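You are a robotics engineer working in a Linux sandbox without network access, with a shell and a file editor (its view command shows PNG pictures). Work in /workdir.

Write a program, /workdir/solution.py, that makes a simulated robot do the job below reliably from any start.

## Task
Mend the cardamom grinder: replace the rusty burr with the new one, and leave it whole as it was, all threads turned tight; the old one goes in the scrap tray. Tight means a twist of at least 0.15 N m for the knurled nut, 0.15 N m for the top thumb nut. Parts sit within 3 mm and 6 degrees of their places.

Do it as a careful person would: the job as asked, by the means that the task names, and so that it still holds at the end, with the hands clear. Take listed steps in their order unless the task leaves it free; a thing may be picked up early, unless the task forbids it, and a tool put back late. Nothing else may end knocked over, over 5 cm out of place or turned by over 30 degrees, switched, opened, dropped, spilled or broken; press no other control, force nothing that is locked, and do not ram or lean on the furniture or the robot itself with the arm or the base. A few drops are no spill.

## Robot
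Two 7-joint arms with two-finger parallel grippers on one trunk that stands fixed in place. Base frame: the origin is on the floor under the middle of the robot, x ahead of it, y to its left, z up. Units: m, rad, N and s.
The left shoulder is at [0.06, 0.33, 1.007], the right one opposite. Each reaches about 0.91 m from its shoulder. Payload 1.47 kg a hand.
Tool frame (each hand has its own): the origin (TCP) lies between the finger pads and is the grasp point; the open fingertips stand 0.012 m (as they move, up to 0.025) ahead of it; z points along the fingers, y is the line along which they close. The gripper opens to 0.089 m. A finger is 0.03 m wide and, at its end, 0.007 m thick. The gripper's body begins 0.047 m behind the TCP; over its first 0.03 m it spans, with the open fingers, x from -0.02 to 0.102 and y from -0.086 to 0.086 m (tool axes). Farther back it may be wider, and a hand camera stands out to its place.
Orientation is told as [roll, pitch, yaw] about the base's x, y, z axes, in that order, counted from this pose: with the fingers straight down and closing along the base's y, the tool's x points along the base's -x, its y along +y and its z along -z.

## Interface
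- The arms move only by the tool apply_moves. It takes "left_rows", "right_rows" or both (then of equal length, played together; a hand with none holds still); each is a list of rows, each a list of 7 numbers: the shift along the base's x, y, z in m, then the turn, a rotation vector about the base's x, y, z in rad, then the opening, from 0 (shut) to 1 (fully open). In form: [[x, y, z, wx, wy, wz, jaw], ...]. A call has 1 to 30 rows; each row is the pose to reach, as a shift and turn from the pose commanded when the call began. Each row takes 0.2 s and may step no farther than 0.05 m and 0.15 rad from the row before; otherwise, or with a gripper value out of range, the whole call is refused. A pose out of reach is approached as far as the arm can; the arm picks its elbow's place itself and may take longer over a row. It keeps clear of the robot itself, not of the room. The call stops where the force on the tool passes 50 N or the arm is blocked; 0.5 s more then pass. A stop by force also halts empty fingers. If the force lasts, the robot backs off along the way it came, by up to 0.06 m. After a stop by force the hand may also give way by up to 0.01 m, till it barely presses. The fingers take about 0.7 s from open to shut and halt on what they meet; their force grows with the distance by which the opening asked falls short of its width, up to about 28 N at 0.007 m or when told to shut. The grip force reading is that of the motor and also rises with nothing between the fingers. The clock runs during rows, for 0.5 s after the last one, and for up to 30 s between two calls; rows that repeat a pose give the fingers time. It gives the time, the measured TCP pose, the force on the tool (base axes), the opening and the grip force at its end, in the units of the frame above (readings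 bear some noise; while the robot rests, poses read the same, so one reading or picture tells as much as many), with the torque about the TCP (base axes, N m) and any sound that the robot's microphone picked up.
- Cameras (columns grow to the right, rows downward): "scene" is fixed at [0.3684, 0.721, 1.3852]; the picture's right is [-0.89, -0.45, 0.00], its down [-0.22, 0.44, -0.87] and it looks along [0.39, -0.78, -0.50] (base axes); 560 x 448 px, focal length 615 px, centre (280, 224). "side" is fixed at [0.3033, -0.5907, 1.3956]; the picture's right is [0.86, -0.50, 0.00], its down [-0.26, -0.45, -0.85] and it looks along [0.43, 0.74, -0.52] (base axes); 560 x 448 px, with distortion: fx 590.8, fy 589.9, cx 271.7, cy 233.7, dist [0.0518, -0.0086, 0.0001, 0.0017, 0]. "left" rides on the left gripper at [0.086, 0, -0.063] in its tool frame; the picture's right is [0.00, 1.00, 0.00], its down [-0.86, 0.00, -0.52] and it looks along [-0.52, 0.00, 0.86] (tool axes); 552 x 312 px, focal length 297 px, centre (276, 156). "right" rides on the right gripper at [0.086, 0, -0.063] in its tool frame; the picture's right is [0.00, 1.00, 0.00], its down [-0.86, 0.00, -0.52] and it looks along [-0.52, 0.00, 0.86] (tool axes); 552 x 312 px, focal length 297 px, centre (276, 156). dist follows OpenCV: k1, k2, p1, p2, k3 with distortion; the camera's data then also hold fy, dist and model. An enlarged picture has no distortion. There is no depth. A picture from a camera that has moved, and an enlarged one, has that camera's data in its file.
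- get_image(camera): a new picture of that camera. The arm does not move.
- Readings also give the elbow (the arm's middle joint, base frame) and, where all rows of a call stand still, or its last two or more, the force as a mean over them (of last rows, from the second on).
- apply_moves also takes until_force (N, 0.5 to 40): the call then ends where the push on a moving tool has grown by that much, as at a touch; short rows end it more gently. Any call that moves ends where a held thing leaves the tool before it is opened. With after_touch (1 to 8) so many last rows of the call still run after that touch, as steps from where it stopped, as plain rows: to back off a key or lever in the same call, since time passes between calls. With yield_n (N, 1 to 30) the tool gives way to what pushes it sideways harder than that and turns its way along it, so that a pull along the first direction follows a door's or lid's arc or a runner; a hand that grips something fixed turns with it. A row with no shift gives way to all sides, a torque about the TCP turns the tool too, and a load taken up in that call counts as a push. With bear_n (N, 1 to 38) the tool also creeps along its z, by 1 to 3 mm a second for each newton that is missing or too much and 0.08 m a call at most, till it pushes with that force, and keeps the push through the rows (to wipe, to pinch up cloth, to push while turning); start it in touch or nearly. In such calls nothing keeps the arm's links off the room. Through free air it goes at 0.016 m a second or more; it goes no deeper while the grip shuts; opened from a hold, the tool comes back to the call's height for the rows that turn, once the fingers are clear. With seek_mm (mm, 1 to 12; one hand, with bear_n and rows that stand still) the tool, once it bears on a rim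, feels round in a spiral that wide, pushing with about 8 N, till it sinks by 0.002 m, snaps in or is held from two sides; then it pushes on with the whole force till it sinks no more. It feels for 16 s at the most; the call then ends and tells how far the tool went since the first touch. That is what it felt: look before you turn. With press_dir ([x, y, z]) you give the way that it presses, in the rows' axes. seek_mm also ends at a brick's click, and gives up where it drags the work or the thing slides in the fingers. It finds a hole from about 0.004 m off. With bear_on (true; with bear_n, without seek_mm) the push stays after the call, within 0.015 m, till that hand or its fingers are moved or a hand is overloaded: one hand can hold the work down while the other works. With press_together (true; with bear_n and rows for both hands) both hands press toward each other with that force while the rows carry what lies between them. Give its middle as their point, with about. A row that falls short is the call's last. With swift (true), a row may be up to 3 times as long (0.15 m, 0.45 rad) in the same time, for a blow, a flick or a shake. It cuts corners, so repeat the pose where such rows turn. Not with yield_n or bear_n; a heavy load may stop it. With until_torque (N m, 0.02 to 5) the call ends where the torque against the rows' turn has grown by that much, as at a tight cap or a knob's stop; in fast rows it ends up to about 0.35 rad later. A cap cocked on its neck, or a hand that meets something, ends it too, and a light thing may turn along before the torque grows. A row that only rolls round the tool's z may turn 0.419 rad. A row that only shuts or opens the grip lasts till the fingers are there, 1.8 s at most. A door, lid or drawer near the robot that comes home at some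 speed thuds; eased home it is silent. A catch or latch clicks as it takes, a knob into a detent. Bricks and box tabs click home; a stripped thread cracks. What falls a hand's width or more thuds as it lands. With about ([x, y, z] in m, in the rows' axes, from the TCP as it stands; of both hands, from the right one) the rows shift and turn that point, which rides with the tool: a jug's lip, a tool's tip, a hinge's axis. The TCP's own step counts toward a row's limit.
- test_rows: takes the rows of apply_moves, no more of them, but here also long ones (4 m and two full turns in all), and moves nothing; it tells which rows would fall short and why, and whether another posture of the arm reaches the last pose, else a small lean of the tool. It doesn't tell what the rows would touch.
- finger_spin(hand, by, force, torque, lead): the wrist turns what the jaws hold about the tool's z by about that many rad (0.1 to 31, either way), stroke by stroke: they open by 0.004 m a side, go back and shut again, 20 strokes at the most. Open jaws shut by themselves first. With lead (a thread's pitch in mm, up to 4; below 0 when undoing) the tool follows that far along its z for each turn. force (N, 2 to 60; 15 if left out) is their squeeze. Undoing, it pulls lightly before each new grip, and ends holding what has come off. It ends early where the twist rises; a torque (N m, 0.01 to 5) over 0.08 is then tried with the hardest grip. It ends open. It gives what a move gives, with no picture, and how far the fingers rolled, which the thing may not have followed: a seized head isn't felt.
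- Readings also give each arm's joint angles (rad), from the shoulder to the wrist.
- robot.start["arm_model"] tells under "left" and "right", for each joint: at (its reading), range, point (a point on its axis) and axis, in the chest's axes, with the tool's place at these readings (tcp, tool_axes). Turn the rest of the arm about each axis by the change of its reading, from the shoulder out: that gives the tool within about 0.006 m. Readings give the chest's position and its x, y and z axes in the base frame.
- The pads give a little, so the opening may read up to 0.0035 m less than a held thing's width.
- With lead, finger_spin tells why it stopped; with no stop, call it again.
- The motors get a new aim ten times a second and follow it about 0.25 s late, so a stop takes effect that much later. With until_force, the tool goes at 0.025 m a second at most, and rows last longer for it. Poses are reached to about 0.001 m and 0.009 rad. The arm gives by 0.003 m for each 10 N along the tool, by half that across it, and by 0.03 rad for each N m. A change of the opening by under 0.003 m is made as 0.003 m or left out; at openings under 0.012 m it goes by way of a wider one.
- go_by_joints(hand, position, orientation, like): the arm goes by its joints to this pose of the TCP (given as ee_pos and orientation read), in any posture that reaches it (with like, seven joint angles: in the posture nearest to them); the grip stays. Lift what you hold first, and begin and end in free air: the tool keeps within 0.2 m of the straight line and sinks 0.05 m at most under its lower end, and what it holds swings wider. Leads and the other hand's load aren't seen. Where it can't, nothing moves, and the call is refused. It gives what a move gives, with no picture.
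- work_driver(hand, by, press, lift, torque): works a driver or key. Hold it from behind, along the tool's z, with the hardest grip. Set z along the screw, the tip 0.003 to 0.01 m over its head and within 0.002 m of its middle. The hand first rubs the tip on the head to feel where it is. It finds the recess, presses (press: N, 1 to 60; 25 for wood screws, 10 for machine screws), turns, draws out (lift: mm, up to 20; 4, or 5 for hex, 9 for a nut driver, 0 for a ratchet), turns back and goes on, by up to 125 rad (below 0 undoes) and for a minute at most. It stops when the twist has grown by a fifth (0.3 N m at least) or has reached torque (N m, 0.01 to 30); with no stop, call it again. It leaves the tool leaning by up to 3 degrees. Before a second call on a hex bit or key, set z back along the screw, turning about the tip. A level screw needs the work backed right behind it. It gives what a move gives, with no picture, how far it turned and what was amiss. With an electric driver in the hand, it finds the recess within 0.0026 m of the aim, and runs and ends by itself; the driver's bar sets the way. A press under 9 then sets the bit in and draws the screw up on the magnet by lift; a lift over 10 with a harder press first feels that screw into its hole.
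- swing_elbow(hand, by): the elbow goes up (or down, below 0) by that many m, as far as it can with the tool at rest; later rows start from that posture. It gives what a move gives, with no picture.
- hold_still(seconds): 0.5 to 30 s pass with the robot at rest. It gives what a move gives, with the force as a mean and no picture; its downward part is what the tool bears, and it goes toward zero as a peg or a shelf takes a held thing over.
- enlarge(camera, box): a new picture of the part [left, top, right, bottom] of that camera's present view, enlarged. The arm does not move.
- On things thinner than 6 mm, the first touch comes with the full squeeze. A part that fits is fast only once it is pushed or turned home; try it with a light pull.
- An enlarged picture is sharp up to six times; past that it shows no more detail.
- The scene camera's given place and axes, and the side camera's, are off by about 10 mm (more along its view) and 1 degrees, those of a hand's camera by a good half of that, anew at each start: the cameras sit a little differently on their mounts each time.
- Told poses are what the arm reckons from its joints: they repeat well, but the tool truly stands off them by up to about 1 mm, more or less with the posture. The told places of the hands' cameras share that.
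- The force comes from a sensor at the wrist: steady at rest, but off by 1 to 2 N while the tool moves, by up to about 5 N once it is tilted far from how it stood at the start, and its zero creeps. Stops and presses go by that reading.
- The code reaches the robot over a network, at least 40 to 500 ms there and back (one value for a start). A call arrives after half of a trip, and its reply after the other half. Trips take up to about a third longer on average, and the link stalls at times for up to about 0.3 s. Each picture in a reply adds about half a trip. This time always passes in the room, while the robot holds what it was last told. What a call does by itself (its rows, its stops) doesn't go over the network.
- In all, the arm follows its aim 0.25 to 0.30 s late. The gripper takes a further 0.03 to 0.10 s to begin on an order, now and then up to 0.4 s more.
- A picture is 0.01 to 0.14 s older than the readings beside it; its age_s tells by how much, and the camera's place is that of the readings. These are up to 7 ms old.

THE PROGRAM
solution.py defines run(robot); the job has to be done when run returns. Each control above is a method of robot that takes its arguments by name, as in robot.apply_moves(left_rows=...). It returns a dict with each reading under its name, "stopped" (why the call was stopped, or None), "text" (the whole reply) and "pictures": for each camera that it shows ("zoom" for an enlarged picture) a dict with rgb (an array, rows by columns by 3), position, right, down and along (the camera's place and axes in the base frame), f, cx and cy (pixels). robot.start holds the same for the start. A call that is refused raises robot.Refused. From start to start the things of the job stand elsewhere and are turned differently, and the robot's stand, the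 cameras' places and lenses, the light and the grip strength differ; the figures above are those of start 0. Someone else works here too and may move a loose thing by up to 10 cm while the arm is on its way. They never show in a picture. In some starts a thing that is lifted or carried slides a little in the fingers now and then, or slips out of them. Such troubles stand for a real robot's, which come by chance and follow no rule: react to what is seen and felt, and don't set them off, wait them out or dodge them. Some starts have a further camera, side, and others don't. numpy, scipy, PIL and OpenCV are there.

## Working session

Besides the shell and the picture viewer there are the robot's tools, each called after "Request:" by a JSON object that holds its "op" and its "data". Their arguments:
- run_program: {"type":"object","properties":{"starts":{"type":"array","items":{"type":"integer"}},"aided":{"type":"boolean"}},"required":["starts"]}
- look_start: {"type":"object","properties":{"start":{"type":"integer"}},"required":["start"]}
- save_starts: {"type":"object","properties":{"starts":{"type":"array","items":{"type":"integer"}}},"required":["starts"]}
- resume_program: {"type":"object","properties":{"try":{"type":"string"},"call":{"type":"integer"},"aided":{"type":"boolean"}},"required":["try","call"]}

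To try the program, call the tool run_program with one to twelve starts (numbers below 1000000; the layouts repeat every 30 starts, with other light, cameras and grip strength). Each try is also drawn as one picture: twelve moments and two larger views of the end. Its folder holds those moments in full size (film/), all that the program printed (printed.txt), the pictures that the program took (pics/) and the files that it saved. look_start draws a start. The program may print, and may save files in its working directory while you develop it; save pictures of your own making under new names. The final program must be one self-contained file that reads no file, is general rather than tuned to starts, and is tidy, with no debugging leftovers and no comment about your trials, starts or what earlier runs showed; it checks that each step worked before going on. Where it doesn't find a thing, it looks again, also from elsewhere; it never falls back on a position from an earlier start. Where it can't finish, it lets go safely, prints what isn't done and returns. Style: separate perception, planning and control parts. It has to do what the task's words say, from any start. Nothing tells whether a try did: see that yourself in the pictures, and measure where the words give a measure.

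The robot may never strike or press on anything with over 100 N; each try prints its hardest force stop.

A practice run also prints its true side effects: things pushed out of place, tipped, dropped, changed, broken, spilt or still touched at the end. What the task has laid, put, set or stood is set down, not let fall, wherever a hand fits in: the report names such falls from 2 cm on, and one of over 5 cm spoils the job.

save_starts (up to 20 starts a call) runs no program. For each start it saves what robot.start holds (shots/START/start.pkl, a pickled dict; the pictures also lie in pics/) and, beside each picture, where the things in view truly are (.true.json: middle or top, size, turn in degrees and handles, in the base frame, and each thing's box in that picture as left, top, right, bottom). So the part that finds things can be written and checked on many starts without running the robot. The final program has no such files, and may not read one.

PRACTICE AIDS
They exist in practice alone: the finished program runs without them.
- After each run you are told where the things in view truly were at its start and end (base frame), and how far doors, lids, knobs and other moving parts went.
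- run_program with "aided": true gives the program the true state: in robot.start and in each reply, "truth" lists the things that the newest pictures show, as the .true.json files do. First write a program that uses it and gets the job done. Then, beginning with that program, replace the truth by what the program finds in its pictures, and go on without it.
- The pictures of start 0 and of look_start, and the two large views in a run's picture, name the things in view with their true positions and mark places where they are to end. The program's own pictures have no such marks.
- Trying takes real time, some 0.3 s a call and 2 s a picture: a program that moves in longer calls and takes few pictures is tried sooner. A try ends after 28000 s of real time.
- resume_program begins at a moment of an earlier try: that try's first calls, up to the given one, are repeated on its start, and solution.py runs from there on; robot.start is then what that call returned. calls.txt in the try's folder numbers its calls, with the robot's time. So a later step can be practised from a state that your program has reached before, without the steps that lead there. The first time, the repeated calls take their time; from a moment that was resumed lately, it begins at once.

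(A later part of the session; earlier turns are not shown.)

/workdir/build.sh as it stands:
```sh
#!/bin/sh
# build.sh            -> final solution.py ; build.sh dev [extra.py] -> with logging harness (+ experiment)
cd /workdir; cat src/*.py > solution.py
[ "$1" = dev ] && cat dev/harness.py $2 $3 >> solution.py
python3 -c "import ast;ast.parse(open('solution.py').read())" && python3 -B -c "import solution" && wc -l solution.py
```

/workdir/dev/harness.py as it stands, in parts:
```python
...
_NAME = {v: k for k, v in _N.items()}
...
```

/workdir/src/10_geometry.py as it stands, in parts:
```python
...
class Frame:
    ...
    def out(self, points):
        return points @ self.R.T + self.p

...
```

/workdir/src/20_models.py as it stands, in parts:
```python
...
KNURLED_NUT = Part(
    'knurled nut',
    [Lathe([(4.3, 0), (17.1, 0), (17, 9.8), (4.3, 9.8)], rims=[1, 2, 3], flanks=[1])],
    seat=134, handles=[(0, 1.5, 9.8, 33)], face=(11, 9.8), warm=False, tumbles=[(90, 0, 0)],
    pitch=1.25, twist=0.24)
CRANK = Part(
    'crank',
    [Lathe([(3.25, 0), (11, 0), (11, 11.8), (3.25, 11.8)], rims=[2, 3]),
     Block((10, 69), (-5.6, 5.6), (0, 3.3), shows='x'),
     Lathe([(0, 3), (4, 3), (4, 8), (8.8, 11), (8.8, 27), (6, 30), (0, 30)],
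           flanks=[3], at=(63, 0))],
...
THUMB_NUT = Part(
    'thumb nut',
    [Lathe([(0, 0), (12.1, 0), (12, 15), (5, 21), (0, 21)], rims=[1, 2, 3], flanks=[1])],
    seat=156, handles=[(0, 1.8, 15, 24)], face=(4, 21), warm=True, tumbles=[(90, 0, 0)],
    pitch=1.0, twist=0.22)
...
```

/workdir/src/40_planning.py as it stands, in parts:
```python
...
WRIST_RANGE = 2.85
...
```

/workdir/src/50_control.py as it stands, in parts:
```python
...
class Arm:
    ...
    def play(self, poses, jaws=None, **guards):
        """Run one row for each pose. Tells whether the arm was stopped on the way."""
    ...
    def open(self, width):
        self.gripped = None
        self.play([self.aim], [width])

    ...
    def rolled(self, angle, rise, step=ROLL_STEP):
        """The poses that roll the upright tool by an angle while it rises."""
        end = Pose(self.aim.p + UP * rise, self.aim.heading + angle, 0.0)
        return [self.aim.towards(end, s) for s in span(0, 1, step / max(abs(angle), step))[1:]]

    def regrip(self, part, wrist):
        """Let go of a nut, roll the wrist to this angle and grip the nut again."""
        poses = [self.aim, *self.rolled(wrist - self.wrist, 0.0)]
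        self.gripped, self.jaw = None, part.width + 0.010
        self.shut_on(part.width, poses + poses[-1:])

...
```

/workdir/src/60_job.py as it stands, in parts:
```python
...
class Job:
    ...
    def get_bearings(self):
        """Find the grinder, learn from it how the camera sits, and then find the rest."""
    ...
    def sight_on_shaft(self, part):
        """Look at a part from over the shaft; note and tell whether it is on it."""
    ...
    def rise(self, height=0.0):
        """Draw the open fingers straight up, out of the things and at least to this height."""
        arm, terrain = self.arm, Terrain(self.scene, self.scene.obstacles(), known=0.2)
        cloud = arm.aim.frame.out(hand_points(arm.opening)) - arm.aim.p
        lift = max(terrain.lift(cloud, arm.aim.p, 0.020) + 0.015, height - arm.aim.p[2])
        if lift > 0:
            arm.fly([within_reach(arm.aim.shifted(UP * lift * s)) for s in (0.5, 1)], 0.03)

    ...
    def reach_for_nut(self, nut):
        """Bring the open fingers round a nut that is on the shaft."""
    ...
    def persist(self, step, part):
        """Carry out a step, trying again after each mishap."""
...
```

```bash
cd /workdir && grep 'STEPS\|GRIP' runs/020_start1/log.txt | sed 's/0\././g'; grep 'run_down r' runs/020_start1/log.txt | grep stopped | cut -c1-250; grep 'start_thread\|put_on>lower' runs/020_start1/log.txt | cut -c1-250
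```

```text
STEPS knurled nut .04 -.12@107 -.11@109 -.09@111 -.06@114 -.04@116 -.02@118 -.02@120 -.02@123 [.663, .096, .876]
STEPS knurled nut -.04 .01@121 .01@118 .05@116 .05@114 .07@112 .09@109 .10@107 .12@105 .15@102 .16@100 .16@98 .19@96 .17@94 .20@91 .28@91 .27@91 .22@91 .19@91 .14@91 .11@91 .06@91 .00@91 -.06@91 -.06@91 .19@91 .58@91 [.663, .096, .876]
STEPS knurled nut .04 .09@91 -.18@91 -.16@93 -.19@96 -.18@98 -.16@100 -.13@102 -.12@105 -.11@107 -.10@110 -.08@112 -.03@114 -.04@116 -.02@118 -.02@121 -.02@123 -.01@126 -.01@128 -.01@130 -.01@132 [.663, .096, .876]
STEPS thumb nut .04 -.10@3 -.06@5 -.05@7 -.01@9 -.03@12 -.02@14 -.01@16 -.01@19 [.664, .095, .903]
STEPS thumb nut -.04 .02@16 .01@14 .01@12 .03@10 .07@7 .06@5 .08@3 .09@1 .11@-1 .14@-4 .17@-6 .17@-8 .18@-10 .17@-12 .17@-15 .28@-15 .30@-16 .23@-16 .20@-16 .23@-16 .24@-16 .26@-16 .24@-16 .24@-16 .23@-16 [.664, .095, .903]
STEPS thumb nut -5.4 .16@-16 [.664, .095, .903]
STEPS thumb nut -5.4 .21@-16 [.664, .095, .903]
STEPS thumb nut -5.4 .17@-16 [.664, .095, .903]
STEPS thumb nut .04 -.19@-14 -.19@-11 -.19@-9 -.16@-7 -.15@-5 -.11@-2 -.11@0 -.11@2 -.09@4 -.07@7 -.05@9 -.02@11 -.02@14 -.03@16 -.02@18 -.02@21 -.02@23 -.02@25 -.02@27 -.02@30 -.02@32 -.01@34 -.02@36 -.02@39 -.02@41 -.02@44 -.01@46 -.02@48 -.02@50 -.03@53 -.01@55 -.01@57 -.03@59 -.02@62 -.03@64 -.01@66 -.01@69 -.02@71 -.02@73 -.01@76 [.664, .096, .903]
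201 t=430.9 run_down r21 p=[0.6635, 0.0951, 0.8971] q7=-1.246 F=[0.3, 0.6, -0.4] Mz=0.05 w=0.0316 d nut[0.663, 0.096, 0.876]y105t0 stopped in row 10 (left hand): the torque grew by the amount 
289 t=592.5 run_down r22 p=[0.6646, 0.0953, 0.9198] q7=-2.197 F=[0.7, 1.9, -0.4] Mz=-0.12 w=0.0236 b nut[0.664, 0.095, 0.903]y1t0 stopped in row 19 (left hand): the torque grew by the amount 
182 t=362.4 put_on>lower r11 p=[0.6626, 0.0959, 0.9042] q7=0.01 F=[-1.0, -0.8, -1.9] Mz=0.0 w=0.0316  body[0.664, 0.096, 0.82]y-59t0  burr[0.664, 0.096, 0.82]y80t0  ring[0.664, 0.096, 0.816]y-61t0 d nut[0.664, 0.096, 0.883]y92t0 stopped in row 11 (le
183 t=364.6 put_on>start_thread r8 p=[0.6635, 0.0965, 0.904] q7=-0.934 F=[0.1, 0.6, -1.0] Mz=0.0 w=0.0316 d nut[0.664, 0.096, 0.883]y35t0 
269 t=521.5 put_on>lower r4 p=[0.6645, 0.0947, 0.9287] q7=0.017 F=[-0.1, 0.9, -0.6] Mz=0.01 w=0.0236 b nut[0.665, 0.095, 0.913]y39t0 stopped in row 4 (left hand): the force on the tool changed  
270 t=523.8 put_on>start_thread r8 p=[0.6635, 0.0941, 0.9285] q7=-0.923 F=[0.4, 0.6, -1.2] Mz=0.0 w=0.0236 b nut[0.664, 0.094, 0.912]y-19t0 
```

```bash
cd /workdir && grep -il 'crack' runs/0{19,20}_start1/log.txt
cat > dev/x_thread.py <<'E'

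def _steps(j, nut, step, n, stop=9, rep=3):
    a = j.arm; out = []
    for k in range(n):
        a.play(a.rolled(step, 0.0) * rep if abs(step) < .4 else a.rolled(step, 0.0)); T = a.robot.T
        out.append(f"{a.twist:.2f}@{T[_NAME[nut]]['yaw']:.0f}")
        if abs(a.twist) > stop: break
    print('STEPS', nut.name, step, *out, T[_NAME[nut]]['centre'], 'hopper', T['grinder hopper']['yaw'], 'crank', T['grinder crank']['yaw'], 'kn', T['knurled nut']['yaw'], 'body', T['cardamom grinder body']['yaw'])
def _work(j):
    j.get_bearings(); a = j.arm; N = THUMB_NUT
    j.sight_on_shaft(N); j.reach_for_nut(N); a.regrip(N, 0.0); print('STEPS grip', a.reading['left_finger_force']); _steps(j, N, .04, 24)
    for k in range(3): a.regrip(N, WRIST_RANGE); _steps(j, N, -5.4, 1)
    a.regrip(N, 0.0); _steps(j, N, .04, 30); a.open(N.opening); j.rise()
    j.persist(j.remove, N); j.persist(j.remove, CRANK); N = KNURLED_NUT
    j.sight_on_shaft(N); j.reach_for_nut(N); a.regrip(N, 0.0); _steps(j, N, .04, 30); _steps(j, N, -.04, 45, .55)
    for k in range(2): a.regrip(N, 1.0); _steps(j, N, -1.6, 1)
    a.regrip(N, 0.0); _steps(j, N, .04, 30); a.open(N.opening); j.rise()
Job.work = _work
E
./build.sh dev dev/x_thread.py
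```

```text
2025 solution.py
```

Request:
{"op": "run_program", "data": {"starts": [7], "aided": true}}

```text
start 7: the program ran to its end; ended at 292 s after 127 calls; force stops 0; side effects: none; picture: runs/021_start7/film.png
truly, at the start (base frame, m): cardamom grinder body middle [0.63, 0.177, 0.82], turned -79.0 degrees; new burr middle [0.58, -0.014, 0.752], turned -38.0 degrees; grinding ring middle [0.63, 0.177, 0.816], turned -79.0 degrees; grinder hopper middle [0.63, 0.177, 0.842], turned -79.0 degrees; grinder crank middle [0.62, 0.149, 0.896], turned -109.0 degrees; knurled nut middle [0.63, 0.177, 0.876], turned -79.0 degrees; top thumb nut middle [0.63, 0.177, 0.903], turned -79.0 degrees; rusty burr middle [0.63, 0.177, 0.82], turned -79.0 degrees; scrap top [0.711, 0.005, 0.741], turned 139.0 degrees; small tea glass middle [0.56, 0.455, 0.764], turned -90.0 degrees
truly, at the end (base frame, m): cardamom grinder body middle [0.63, 0.177, 0.82], turned -79.0 degrees; new burr middle [0.58, -0.014, 0.752], turned -38.0 degrees; grinding ring middle [0.63, 0.177, 0.816], turned -79.0 degrees; grinder hopper middle [0.63, 0.177, 0.842], turned -79.0 degrees; grinder crank middle [0.639, 0.148, 0.897], turned -72.0 degrees; knurled nut middle [0.63, 0.177, 0.877], turned -46.0 degrees; top thumb nut middle [0.63, 0.177, 0.904], turned -44.0 degrees; rusty burr middle [0.63, 0.177, 0.82], turned -79.0 degrees; scrap top [0.711, 0.005, 0.741], turned 139.0 degrees; clean tag middle [0.56, -0.408, 0.767], turned 0.0 degrees; dry tag middle [0.56, -0.368, 0.767], turned 0.0 degrees; tag block middle [0.56, -0.388, 0.735], turned -90.0 degrees
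Stopped: the thumb nut does not come off.
Not done: remove the thumb nut, remove the crank, remove the knurled nut, remove the hopper, remove the grindit =292.2
```

```bash
cd /workdir && grep 'STEPS' runs/021_start7/log.txt | sed 's/0\././g'; grep -n -B1 -A3 'STEPS thumb nut -5.4' runs/021_start7/log.txt | cut -c1-250 | head -8;  sed -n '/## remove thumb/,$p' runs/021_start7/log.txt | sed 's/remove>take_off>//; s/, / /g; s/ p=\[[^ ]* [^ ]* / z=/' | cut -c1-220 | head -32
```

```text
STEPS grip 27.9
STEPS thumb nut .04 -.12@-77 -.09@-75 -.06@-73 -.07@-71 -.05@-68 -.04@-66 -.03@-64 -.03@-61 -.01@-59 -.01@-57 -.02@-54 -.02@-52 -.02@-50 -.01@-48 .01@-45 -.01@-43 -.02@-40 -.02@-38 -.03@-36 -.03@-33 -.02@-31 -.01@-29 -.02@-26 -.01@-24 [.63, .177, .903] hopper -79.0 crank -107.0 kn -79.0 body -79.0
STEPS thumb nut -5.4 .19@-88 [.63, .177, .903] hopper -79.0 crank -11.0 kn -81.0 body -79.0
STEPS thumb nut -5.4 .18@-89 [.63, .177, .903] hopper -79.0 crank -111.0 kn -81.0 body -79.0
STEPS thumb nut -5.4 .22@-90 [.63, .177, .903] hopper -79.0 crank -112.0 kn -82.0 body -79.0
STEPS thumb nut .04 -.18@-90 -.12@-90 -.20@-89 -.18@-89 -.18@-88 -.17@-88 -.19@-87 -.17@-87 -.12@-86 -.14@-86 -.13@-86 -.10@-86 -.08@-85 -.07@-85 -.07@-85 -.08@-85 -.12@-85 -.07@-84 -.09@-84 -.13@-84 -.17@-84 -.13@-83 -.12@-82 -.13@-80 -.13@-77 -.09@-75 -.10@-73 -.08@-71 -.09@-68 -.05@-66 [.63, .177, .903] hopper -79.0 crank -9.0 kn -62.0 body -79.0
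78-46 t=81.7  r14 p=[0.6315, 0.1774, 0.9192] q7=-2.372 F=[0.0, -0.3, 0.2] Mz=0.19 w=0.0236 crank[0.62, 0.149, 0.896]y-110t0 d nut[0.63, 0.177, 0.876]y-81t0 b nut[0.63, 0.177, 0.903]y-88t0 
79:STEPS thumb nut -5.4 0.19@-88 [0.63, 0.177, 0.903] hopper -79.0 crank -110.0 kn -81.0 body -79.0
80-47 t=86.7 regrip>shut_on r15 p=[0.6314, 0.1768, 0.9191] q7=2.569 F=[-0.6, -0.6, 1.0] Mz=0.1 w=0.0236 
81-48 t=90.4  r14 p=[0.6314, 0.1772, 0.9194] q7=-2.532 F=[0.3, -0.3, 0.2] Mz=0.18 w=0.0236 crank[0.619, 0.149, 0.896]y-111t0 b nut[0.63, 0.177, 0.903]y-89t0 
82:STEPS thumb nut -5.4 0.18@-89 [0.63, 0.177, 0.903] hopper -79.0 crank -111.0 kn -81.0 body -79.0
83-49 t=95.3 regrip>shut_on r16 p=[0.631, 0.177, 0.9192] q7=2.56 F=[-1.5, -1.2, 0.0] Mz=0.08 w=0.0236 
84-50 t=99.1  r14 p=[0.6313, 0.1772, 0.9194] q7=-2.545 F=[1.4, 0.1, 0.2] Mz=0.22 w=0.0236 crank[0.619, 0.149, 0.896]y-112t0 d nut[0.63, 0.177, 0.876]y-82t0 b nut[0.63, 0.177, 0.903]y-90t0 
85:STEPS thumb nut -5.4 0.22@-90 [0.63, 0.177, 0.903] hopper -79.0 crank -112.0 kn -82.0 body -79.0
## remove thumb nut call 83
84 t=154.9 sight_on_shaft>travel r9 z=0.9459] q7=-0.087 F=[-0.2 -0.3 0.3] Mz=0.01 w=0.0364 
85 pic9 sight_on_shaft
      track sup=0.71 n=595
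      track sup=0.71 n=85
      track sup=0.72 n=85
      ~ body  e=[ 0.7  0.6 -0.1] yaw=-79.3/-79.0 tilt=0.1/0 
      ~ thumb nut stack e=[-0.3  0.7 -0.6] yaw=-79.3/-66.0 tilt=0.8/0 [ -0.1  -0.8 155.1]
86 t=156.9 reach_down r1 z=0.9422] q7=-0.086 F=[0.3 -0.3 -0.1] Mz=0.01 w=0.0364 
87 t=159.4 reach_down>lower r8 z=0.9195] q7=-0.089 F=[-0.3 -0.1 0.0] Mz=0.01 w=0.0364 
88 t=162.7 unscrew>regrip>shut_on r9 z=0.9194] q7=-2.716 F=[-2.2 1.7 0.8] Mz=-0.01 w=0.0236 crank[0.631 0.147 0.896]y-89t0 
89 t=163.9 unscrew>yield_sideways r1 z=0.9194] q7=-2.716 F=[-2.1 1.6 0.8] Mz=-0.01 w=0.0236 
90 t=165.0 unscrew>yield_sideways r1 z=0.9194] q7=-2.716 F=[-0.1 0.5 0.1] Mz=0.03 w=0.0236 crank[0.631 0.147 0.896]y-90t0 
91 t=168.9 unscrew r14 z=0.92] q7=2.534 F=[0.1 -0.1 0.5] Mz=-0.32 w=0.0236 crank[0.6 0.177 0.897]y-180t0 d nut[0.63 0.177 0.877]y-153t0 b nut[0.63 0.177 0.904]y-156t0 
92 t=174.1 unscrew>regrip>shut_on r16 z=0.92] q7=-2.548 F=[0.7 -0.7 0.0] Mz=-0.03 w=0.0236 
93 t=177.8 unscrew r14 z=0.9208] q7=2.555 F=[1.2 -0.9 -0.9] Mz=-0.2 w=0.0236 crank[0.608 0.157 0.897]y-137t0 d nut[0.63 0.177 0.877]y-110t0 b nut[0.63 0.177 0.904]y-113t0 
94 t=182.7 unscrew>regrip>shut_on r16 z=0.921] q7=-2.559 F=[0.0 -0.2 0.2] Mz=-0.02 w=0.024 
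95 t=186.4 unscrew r14 z=0.9219] q7=2.574 F=[-0.5 0.3 -0.2] Mz=-0.11 w=0.0236 crank[0.615 0.151 0.897]y-120t0 d nut[0.63 0.177 0.877]y-93t0 b nut[0.63 0.177 0.904]y-95t0 
96 t=191.6 unscrew>regrip>shut_on r16 z=0.922] q7=-2.567 F=[-1.9 0.6 0.1] Mz=-0.04 w=0.0236 
97 t=195.4 unscrew r14 z=0.9229] q7=2.557 F=[-1.1 0.1 0.4] Mz=-0.13 w=0.0236 crank[0.62 0.149 0.897]y-111t0 d nut[0.63 0.177 0.877]y-84t0 b nut[0.63 0.177 0.904]y-86t0 
98 t=200.3 unscrew>regrip>shut_on r16 z=0.923] q7=-2.553 F=[-1.8 -0.3 -0.2] Mz=0.01 w=0.0236 
99 t=204.0 unscrew r14 z=0.9237] q7=2.55 F=[-0.2 0.0 0.0] Mz=-0.17 w=0.024 crank[0.622 0.148 0.897]y-105t0 d nut[0.63 0.177 0.877]y-79t0 b nut[0.63 0.177 0.904]y-80t0 
100 t=208.9 unscrew>regrip>shut_on r16 z=0.9238] q7=-2.562 F=[-2.4 -0.6 0.4] Mz=0.01 w=0.0236 
101 t=210.1 unscrew>yield_sideways r1 z=0.9238] q7=-2.562 F=[-0.5 -0.3 0.0] Mz=0.01 w=0.0236 
102 t=213.8 unscrew r14 z=0.9246] q7=2.574 F=[0.4 1.9 0.3] Mz=-0.14 w=0.024 crank[0.625 0.147 0.897]y-101t0 d nut[0.63 0.177 0.877]y-74t0 b nut[0.63 0.177 0.904]y-75t0 
103 t=218.8 unscrew>regrip>shut_on r16 z=0.9249] q7=-2.567 F=[-0.1 0.2 -0.2] Mz=0.03 w=0.024 
104 t=222.7 unscrew r14 z=0.9259] q7=2.569 F=[1.3 1.1 -0.1] Mz=-0.22 w=0.024 crank[0.628 0.147 0.897]y-95t0 d nut[0.63 0.177 0.877]y-69t0 b nut[0.63 0.177 0.904]y-69t0 
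105 t=227.6 unscrew>regrip>shut_on r16 z=0.9257] q7=-2.562 F=[-0.8 0.9 0.5] Mz=0.04 w=0.024 
106 t=231.4 unscrew r14 z=0.9269] q7=2.559 F=[1.3 2.0 0.0] Mz=-0.23 w=0.0236 crank[0.629 0.147 0.897]y-92t0 d nut[0.63 0.177 0.877]y-66t0 b nut[0.63 0.177 0.904]y-66t0 
107 t=233.4 unscrew r5 z=0.9269] q7=2.56 F=[0.7 0.8 0.0] Mz=-0.07 w=0.0236 stopped in row 5 (left hand): the force on the tool changed  
108 t=234.5 unscrew r1 z=0.9269] q7=2.56 F=[0.4 0.5 0.0] Mz=-0.05 w=0.0236 
109 t=239.4 unscrew>regrip>shut_on r16 z=0.9267] q7=-2.56 F=[0.2 0.0 -0.2] Mz=-0.08 w=0.0236 
```

```bash
cd /workdir && cat build.sh && wc -l src/*.py && cat src/50_control.py
```

```text
#!/bin/sh
# build.sh            -> final solution.py ; build.sh dev [extra.py] -> with logging harness (+ experiment)
cd /workdir; cat src/*.py > solution.py
[ "$1" = dev ] && cat dev/harness.py $2 $3 >> solution.py
python3 -c "import ast;ast.parse(open('solution.py').read())" && python3 -B -c "import solution" && wc -l solution.py
  109 src/10_geometry.py
  279 src/20_models.py
  150 src/30_edges.py
  260 src/32_finding.py
  342 src/40_planning.py
  239 src/50_control.py
  531 src/60_job.py
 1910 total
# ======================================================================================
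# Control
# ======================================================================================

class Mishap(Exception):
    """A step went wrong in a way that another attempt may mend."""


class Slipped(Mishap):
    """The part has left the fingers."""


class Stuck(Exception):
    """The job can't be finished."""


class Arm:
    """The left arm. Its poses are those that the hand camera tells, so both agree."""
    DOWN = np.diag([-1.0, 1.0, -1.0])
    EASY_POSTURE = [0.2, 0.1, 0.25, 1.5, -0.1, 0.9, 0.45]
    ROLL_STEP, TURN_STEP = 0.41, 0.135

    def __init__(self, robot):
        self.robot = robot
        self.reading = robot.start
        self.aim = None
        self.drift = np.zeros(3)
        self.jaw = FULL_OPENING
        self.gripped = None

    @property
    def tool(self):
        turned = Rotation.from_euler('xyz', self.reading['left_orientation']).as_matrix()
        return Frame(self.reading['left_ee_pos'] + self.drift, turned @ self.DOWN)

    @property
    def force(self):
        return np.array(self.reading['left_force'])

    @property
    def twist(self):
        return self.reading['left_moment'][2]

    @property
    def opening(self):
        return self.reading['left_grip_width']

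    @property
    def wrist(self):
        return self.reading['left_joint angles'][6]

    def clear_other_arm(self):
        """Swing the right arm aside about its shoulder."""
        arm = np.array(self.reading['right_ee_pos']) - SHOULDER * [1, -1, 1]
        rows = [[*(turn(UP * angle) @ arm - arm), 0, 0, angle, 1] for angle in -span(0, 0.9, 0.08)]
        self.reading = self.robot.apply_moves(right_rows=np.array(rows[1:]).tolist())

    def unfold(self, pose):
        """Go to a pose in the posture that all later moves keep."""
        angles = Rotation.from_matrix(pose.frame.R @ self.DOWN).as_euler('xyz')
        self.reading = self.robot.go_by_joints(hand='left', position=(pose.p - self.drift).tolist(),
                                               orientation=angles.tolist(), like=self.EASY_POSTURE)
        self.aim = pose

    def align(self, tool):
        """Take note of where a picture, taken in free air, tells that the tool is."""
        shift = tool.p - self.tool.p
        self.drift += shift
        self.aim = self.aim.shifted((shift + tool.p - self.aim.p) / 2)

    def measured_pose(self, near):
        tool = self.tool
        heading = np.arctan2(tool.R[0, 1], -tool.R[1, 1])
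        lean = np.arctan2(tool.R[2, 0], -tool.R[2, 2])
        return Pose(tool.p, near.heading + wrap(heading - near.heading), float(lean))

    def resume_from(self, path):
        """After a stop, find where on the path the commanded pose has come to rest."""
        fine = [a.towards(b, s) for a, b in zip(path, path[1:]) for s in span(0, 1, 0.05)]
        tool = self.tool
        near = min(fine, key=lambda pose: np.linalg.norm(pose.p - tool.p)
                   + 0.05 * np.linalg.norm(pose.frame.R - tool.R))
        measured = self.measured_pose(near)
        if apart(near.p, tool.p) > 1.5 * MM or abs(near.lean - measured.lean) > 0.02:
            return measured
        return near.at_height(tool.p[2])

    def play(self, poses, jaws=None, **guards):
        """Run one row for each pose. Tells whether the arm was stopped on the way."""
        jaws = jaws or [self.jaw] * len(poses)
        while poses:
            rows = self.rows(poses, jaws)
            self.reading = self.robot.apply_moves(left_rows=rows, **guards)
            path, self.jaw = [self.aim, *poses[:len(rows)]], jaws[len(rows) - 1]
            poses, jaws = poses[len(rows):], jaws[len(rows):]
            stopped = bool(self.reading['stopped'])
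            self.aim = self.resume_from(path) if stopped else path[-1]
            if self.gripped and self.opening < self.gripped - 0.006:
                self.gripped = None
                raise Slipped('it left the fingers')
            if stopped:
                return True
        return False

    def rows(self, poses, jaws):
        """The rows for as many of the poses as go into one call."""
        rows, back = [], self.aim.frame.R.T
        rolling = all(pose.lean == self.aim.lean == 0 for pose in poses[:30])
        for pose, jaw in zip(poses[:30], jaws):
            if rolling:
                spin = UP * (pose.heading - self.aim.heading)
            else:
                spin = Rotation.from_matrix(pose.frame.R @ back).as_rotvec()
                if rows and np.linalg.norm(spin - rows[-1][3:6]) > 0.148:
                    break
            rows.append(np.array([*(pose.p - self.aim.p), *spin, min(1, jaw / FULL_OPENING)]).tolist())
        return rows

    def move(self, way, step, **guards):
        """Follow straight lines through the poses, by at most a step in each row."""
        way = [self.aim, *way]
        legs = [max(np.linalg.norm(b.p - a.p) / step, 1e-6,
                    np.hypot(b.heading - a.heading, b.lean - a.lean) / self.TURN_STEP)
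                for a, b in zip(way, way[1:])]
        ends = np.cumsum([0, *legs])
        poses = []
        for at in span(0, ends[-1], 1)[1:-1]:
            leg = np.searchsorted(ends, at) - 1
            poses.append(way[leg].towards(way[leg + 1], (at - ends[leg]) / legs[leg]))
        return self.play(poses + way[-1:], **guards)

    def fly(self, way, step):
        """Move through free air, and make sure of having got there."""
        unloaded = self.force
        for _ in range(2):
            stopped = self.move(way, step)
            measured = self.measured_pose(self.aim)
            if stopped or np.linalg.norm(self.force - unloaded) > 7:
                self.aim = measured
                self.move([measured.shifted(UP * 0.02)], 0.01)
                raise Mishap('the hand met something on its way')
            if (np.linalg.norm(measured.p - self.aim.p) < 2.5 * MM
                    and np.linalg.norm(self.tool.R - self.aim.frame.R) < 0.04):
                return
            self.aim, way = measured, way[-1:]
        if np.linalg.norm(self.aim.p - way[-1].p) > 0.005:
            raise Mishap('the arm does not reach that far')

    def lower(self, pose, force=3.5):
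        """Creep to the pose till something is felt. Tells how far above it the tool ended."""
        self.move([pose], 0.003, until_force=force)
        return self.tool.p[2] - pose.p[2]

    def open(self, width):
        self.gripped = None
        self.play([self.aim], [width])

    def shut_on(self, width, poses=()):
        """Shut the jaws, after going through any poses, on something this wide."""
        poses = list(poses) or [self.aim]
        self.play(poses, [self.jaw] * (len(poses) - 1) + [0.0])
        if abs(self.opening - width) > 0.004:
            raise Mishap('the jaws did not close on it')
        self.gripped = self.opening

    def yield_sideways(self, unloaded):
        """Move till something gripped that can't move aside pushes no more."""
        for _ in range(3):
            push = (self.force - unloaded) * [1, 1, 0]
            if np.linalg.norm(push) < 2:
                return
            self.play([self.aim.shifted(np.clip(push * 0.2 * MM, -2 * MM, 2 * MM))])

    def rolled(self, angle, rise, step=ROLL_STEP):
        """The poses that roll the upright tool by an angle while it rises."""
        end = Pose(self.aim.p + UP * rise, self.aim.heading + angle, 0.0)
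        return [self.aim.towards(end, s) for s in span(0, 1, step / max(abs(angle), step))[1:]]

    def regrip(self, part, wrist):
        """Let go of a nut, roll the wrist to this angle and grip the nut again."""
        poses = [self.aim, *self.rolled(wrist - self.wrist, 0.0)]
        self.gripped, self.jaw = None, part.width + 0.010
        self.shut_on(part.width, poses + poses[-1:])

    def unscrew(self, nut, turns):
        """Turn a nut off its thread; it is on by about so many turns. Ends holding it."""
        unloaded, done = self.force, 0.0
        while done < 2 * np.pi * (THREAD_TURNS + 4):
            self.regrip(nut, -WRIST_RANGE)
            self.yield_sideways(unloaded)
            angle = WRIST_RANGE - self.wrist
            self.play(self.rolled(angle, nut.pitch * angle / (2 * np.pi)))
            done += angle
            if done > 2 * np.pi * turns + 1:
                low = self.aim
                held_back = self.move([low.shifted(UP * 0.005)], 0.001, until_force=5)
                if not held_back and self.force[2] - unloaded[2] > -2.5:
                    return
                self.move([low], 0.002)
        raise Stuck(f'the {nut.name} does not come off')

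    def run_down(self, nut, turns):
        """Turn a nut down its thread till it meets resistance, due in about so many turns."""
        unloaded, left = self.force, 2 * np.pi * turns - 1.0
        while left > -2 * np.pi * 2.5:
            if self.wrist < 0.6 - WRIST_RANGE or not self.gripped:
                self.regrip(nut, WRIST_RANGE)
                self.yield_sideways(unloaded)
            angle = self.wrist + WRIST_RANGE
            angle, step = (min(angle, left), self.ROLL_STEP) if left > 0.3 else (min(angle, 3), 0.12)
            sink = nut.pitch * angle / (2 * np.pi) * (self.force[2] - unloaded[2] < 5)
            if self.play(self.rolled(-angle, -sink, step), until_torque=0.08):
                return
            left -= angle
        raise Mishap('it does not take to its thread')

    def tighten(self, nut):
        """Twist a nut that has run down, in small steps. Tells the twist that it has borne."""
        self.open(nut.width + 0.010)
        unloaded = self.twist
        self.regrip(nut, max(self.wrist, 2 - WRIST_RANGE))
        twists = [self.twist - unloaded]
        while max(twists) < nut.twist and self.wrist > -WRIST_RANGE and len(twists) < 50:
            step = np.clip((nut.twist - twists[-1]) / 3.5, 0.02, 0.07)
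            self.play(self.rolled(-step, 0.0) * 3)
            twists.append(self.twist - unloaded)
            if len(twists) > 10 and min(twists[-8:]) > max(TIGHT + 0.03, max(twists) - 0.04):
                break
        return max(twists)

    def loosen(self, nut):
        """Back a nut off its seat by half a turn."""
        unloaded = self.force
        self.regrip(nut, -np.pi / 2)
        self.yield_sideways(unloaded)
        self.play(self.rolled(np.pi, nut.pitch / 2, 0.2))
        self.open(nut.opening)
```

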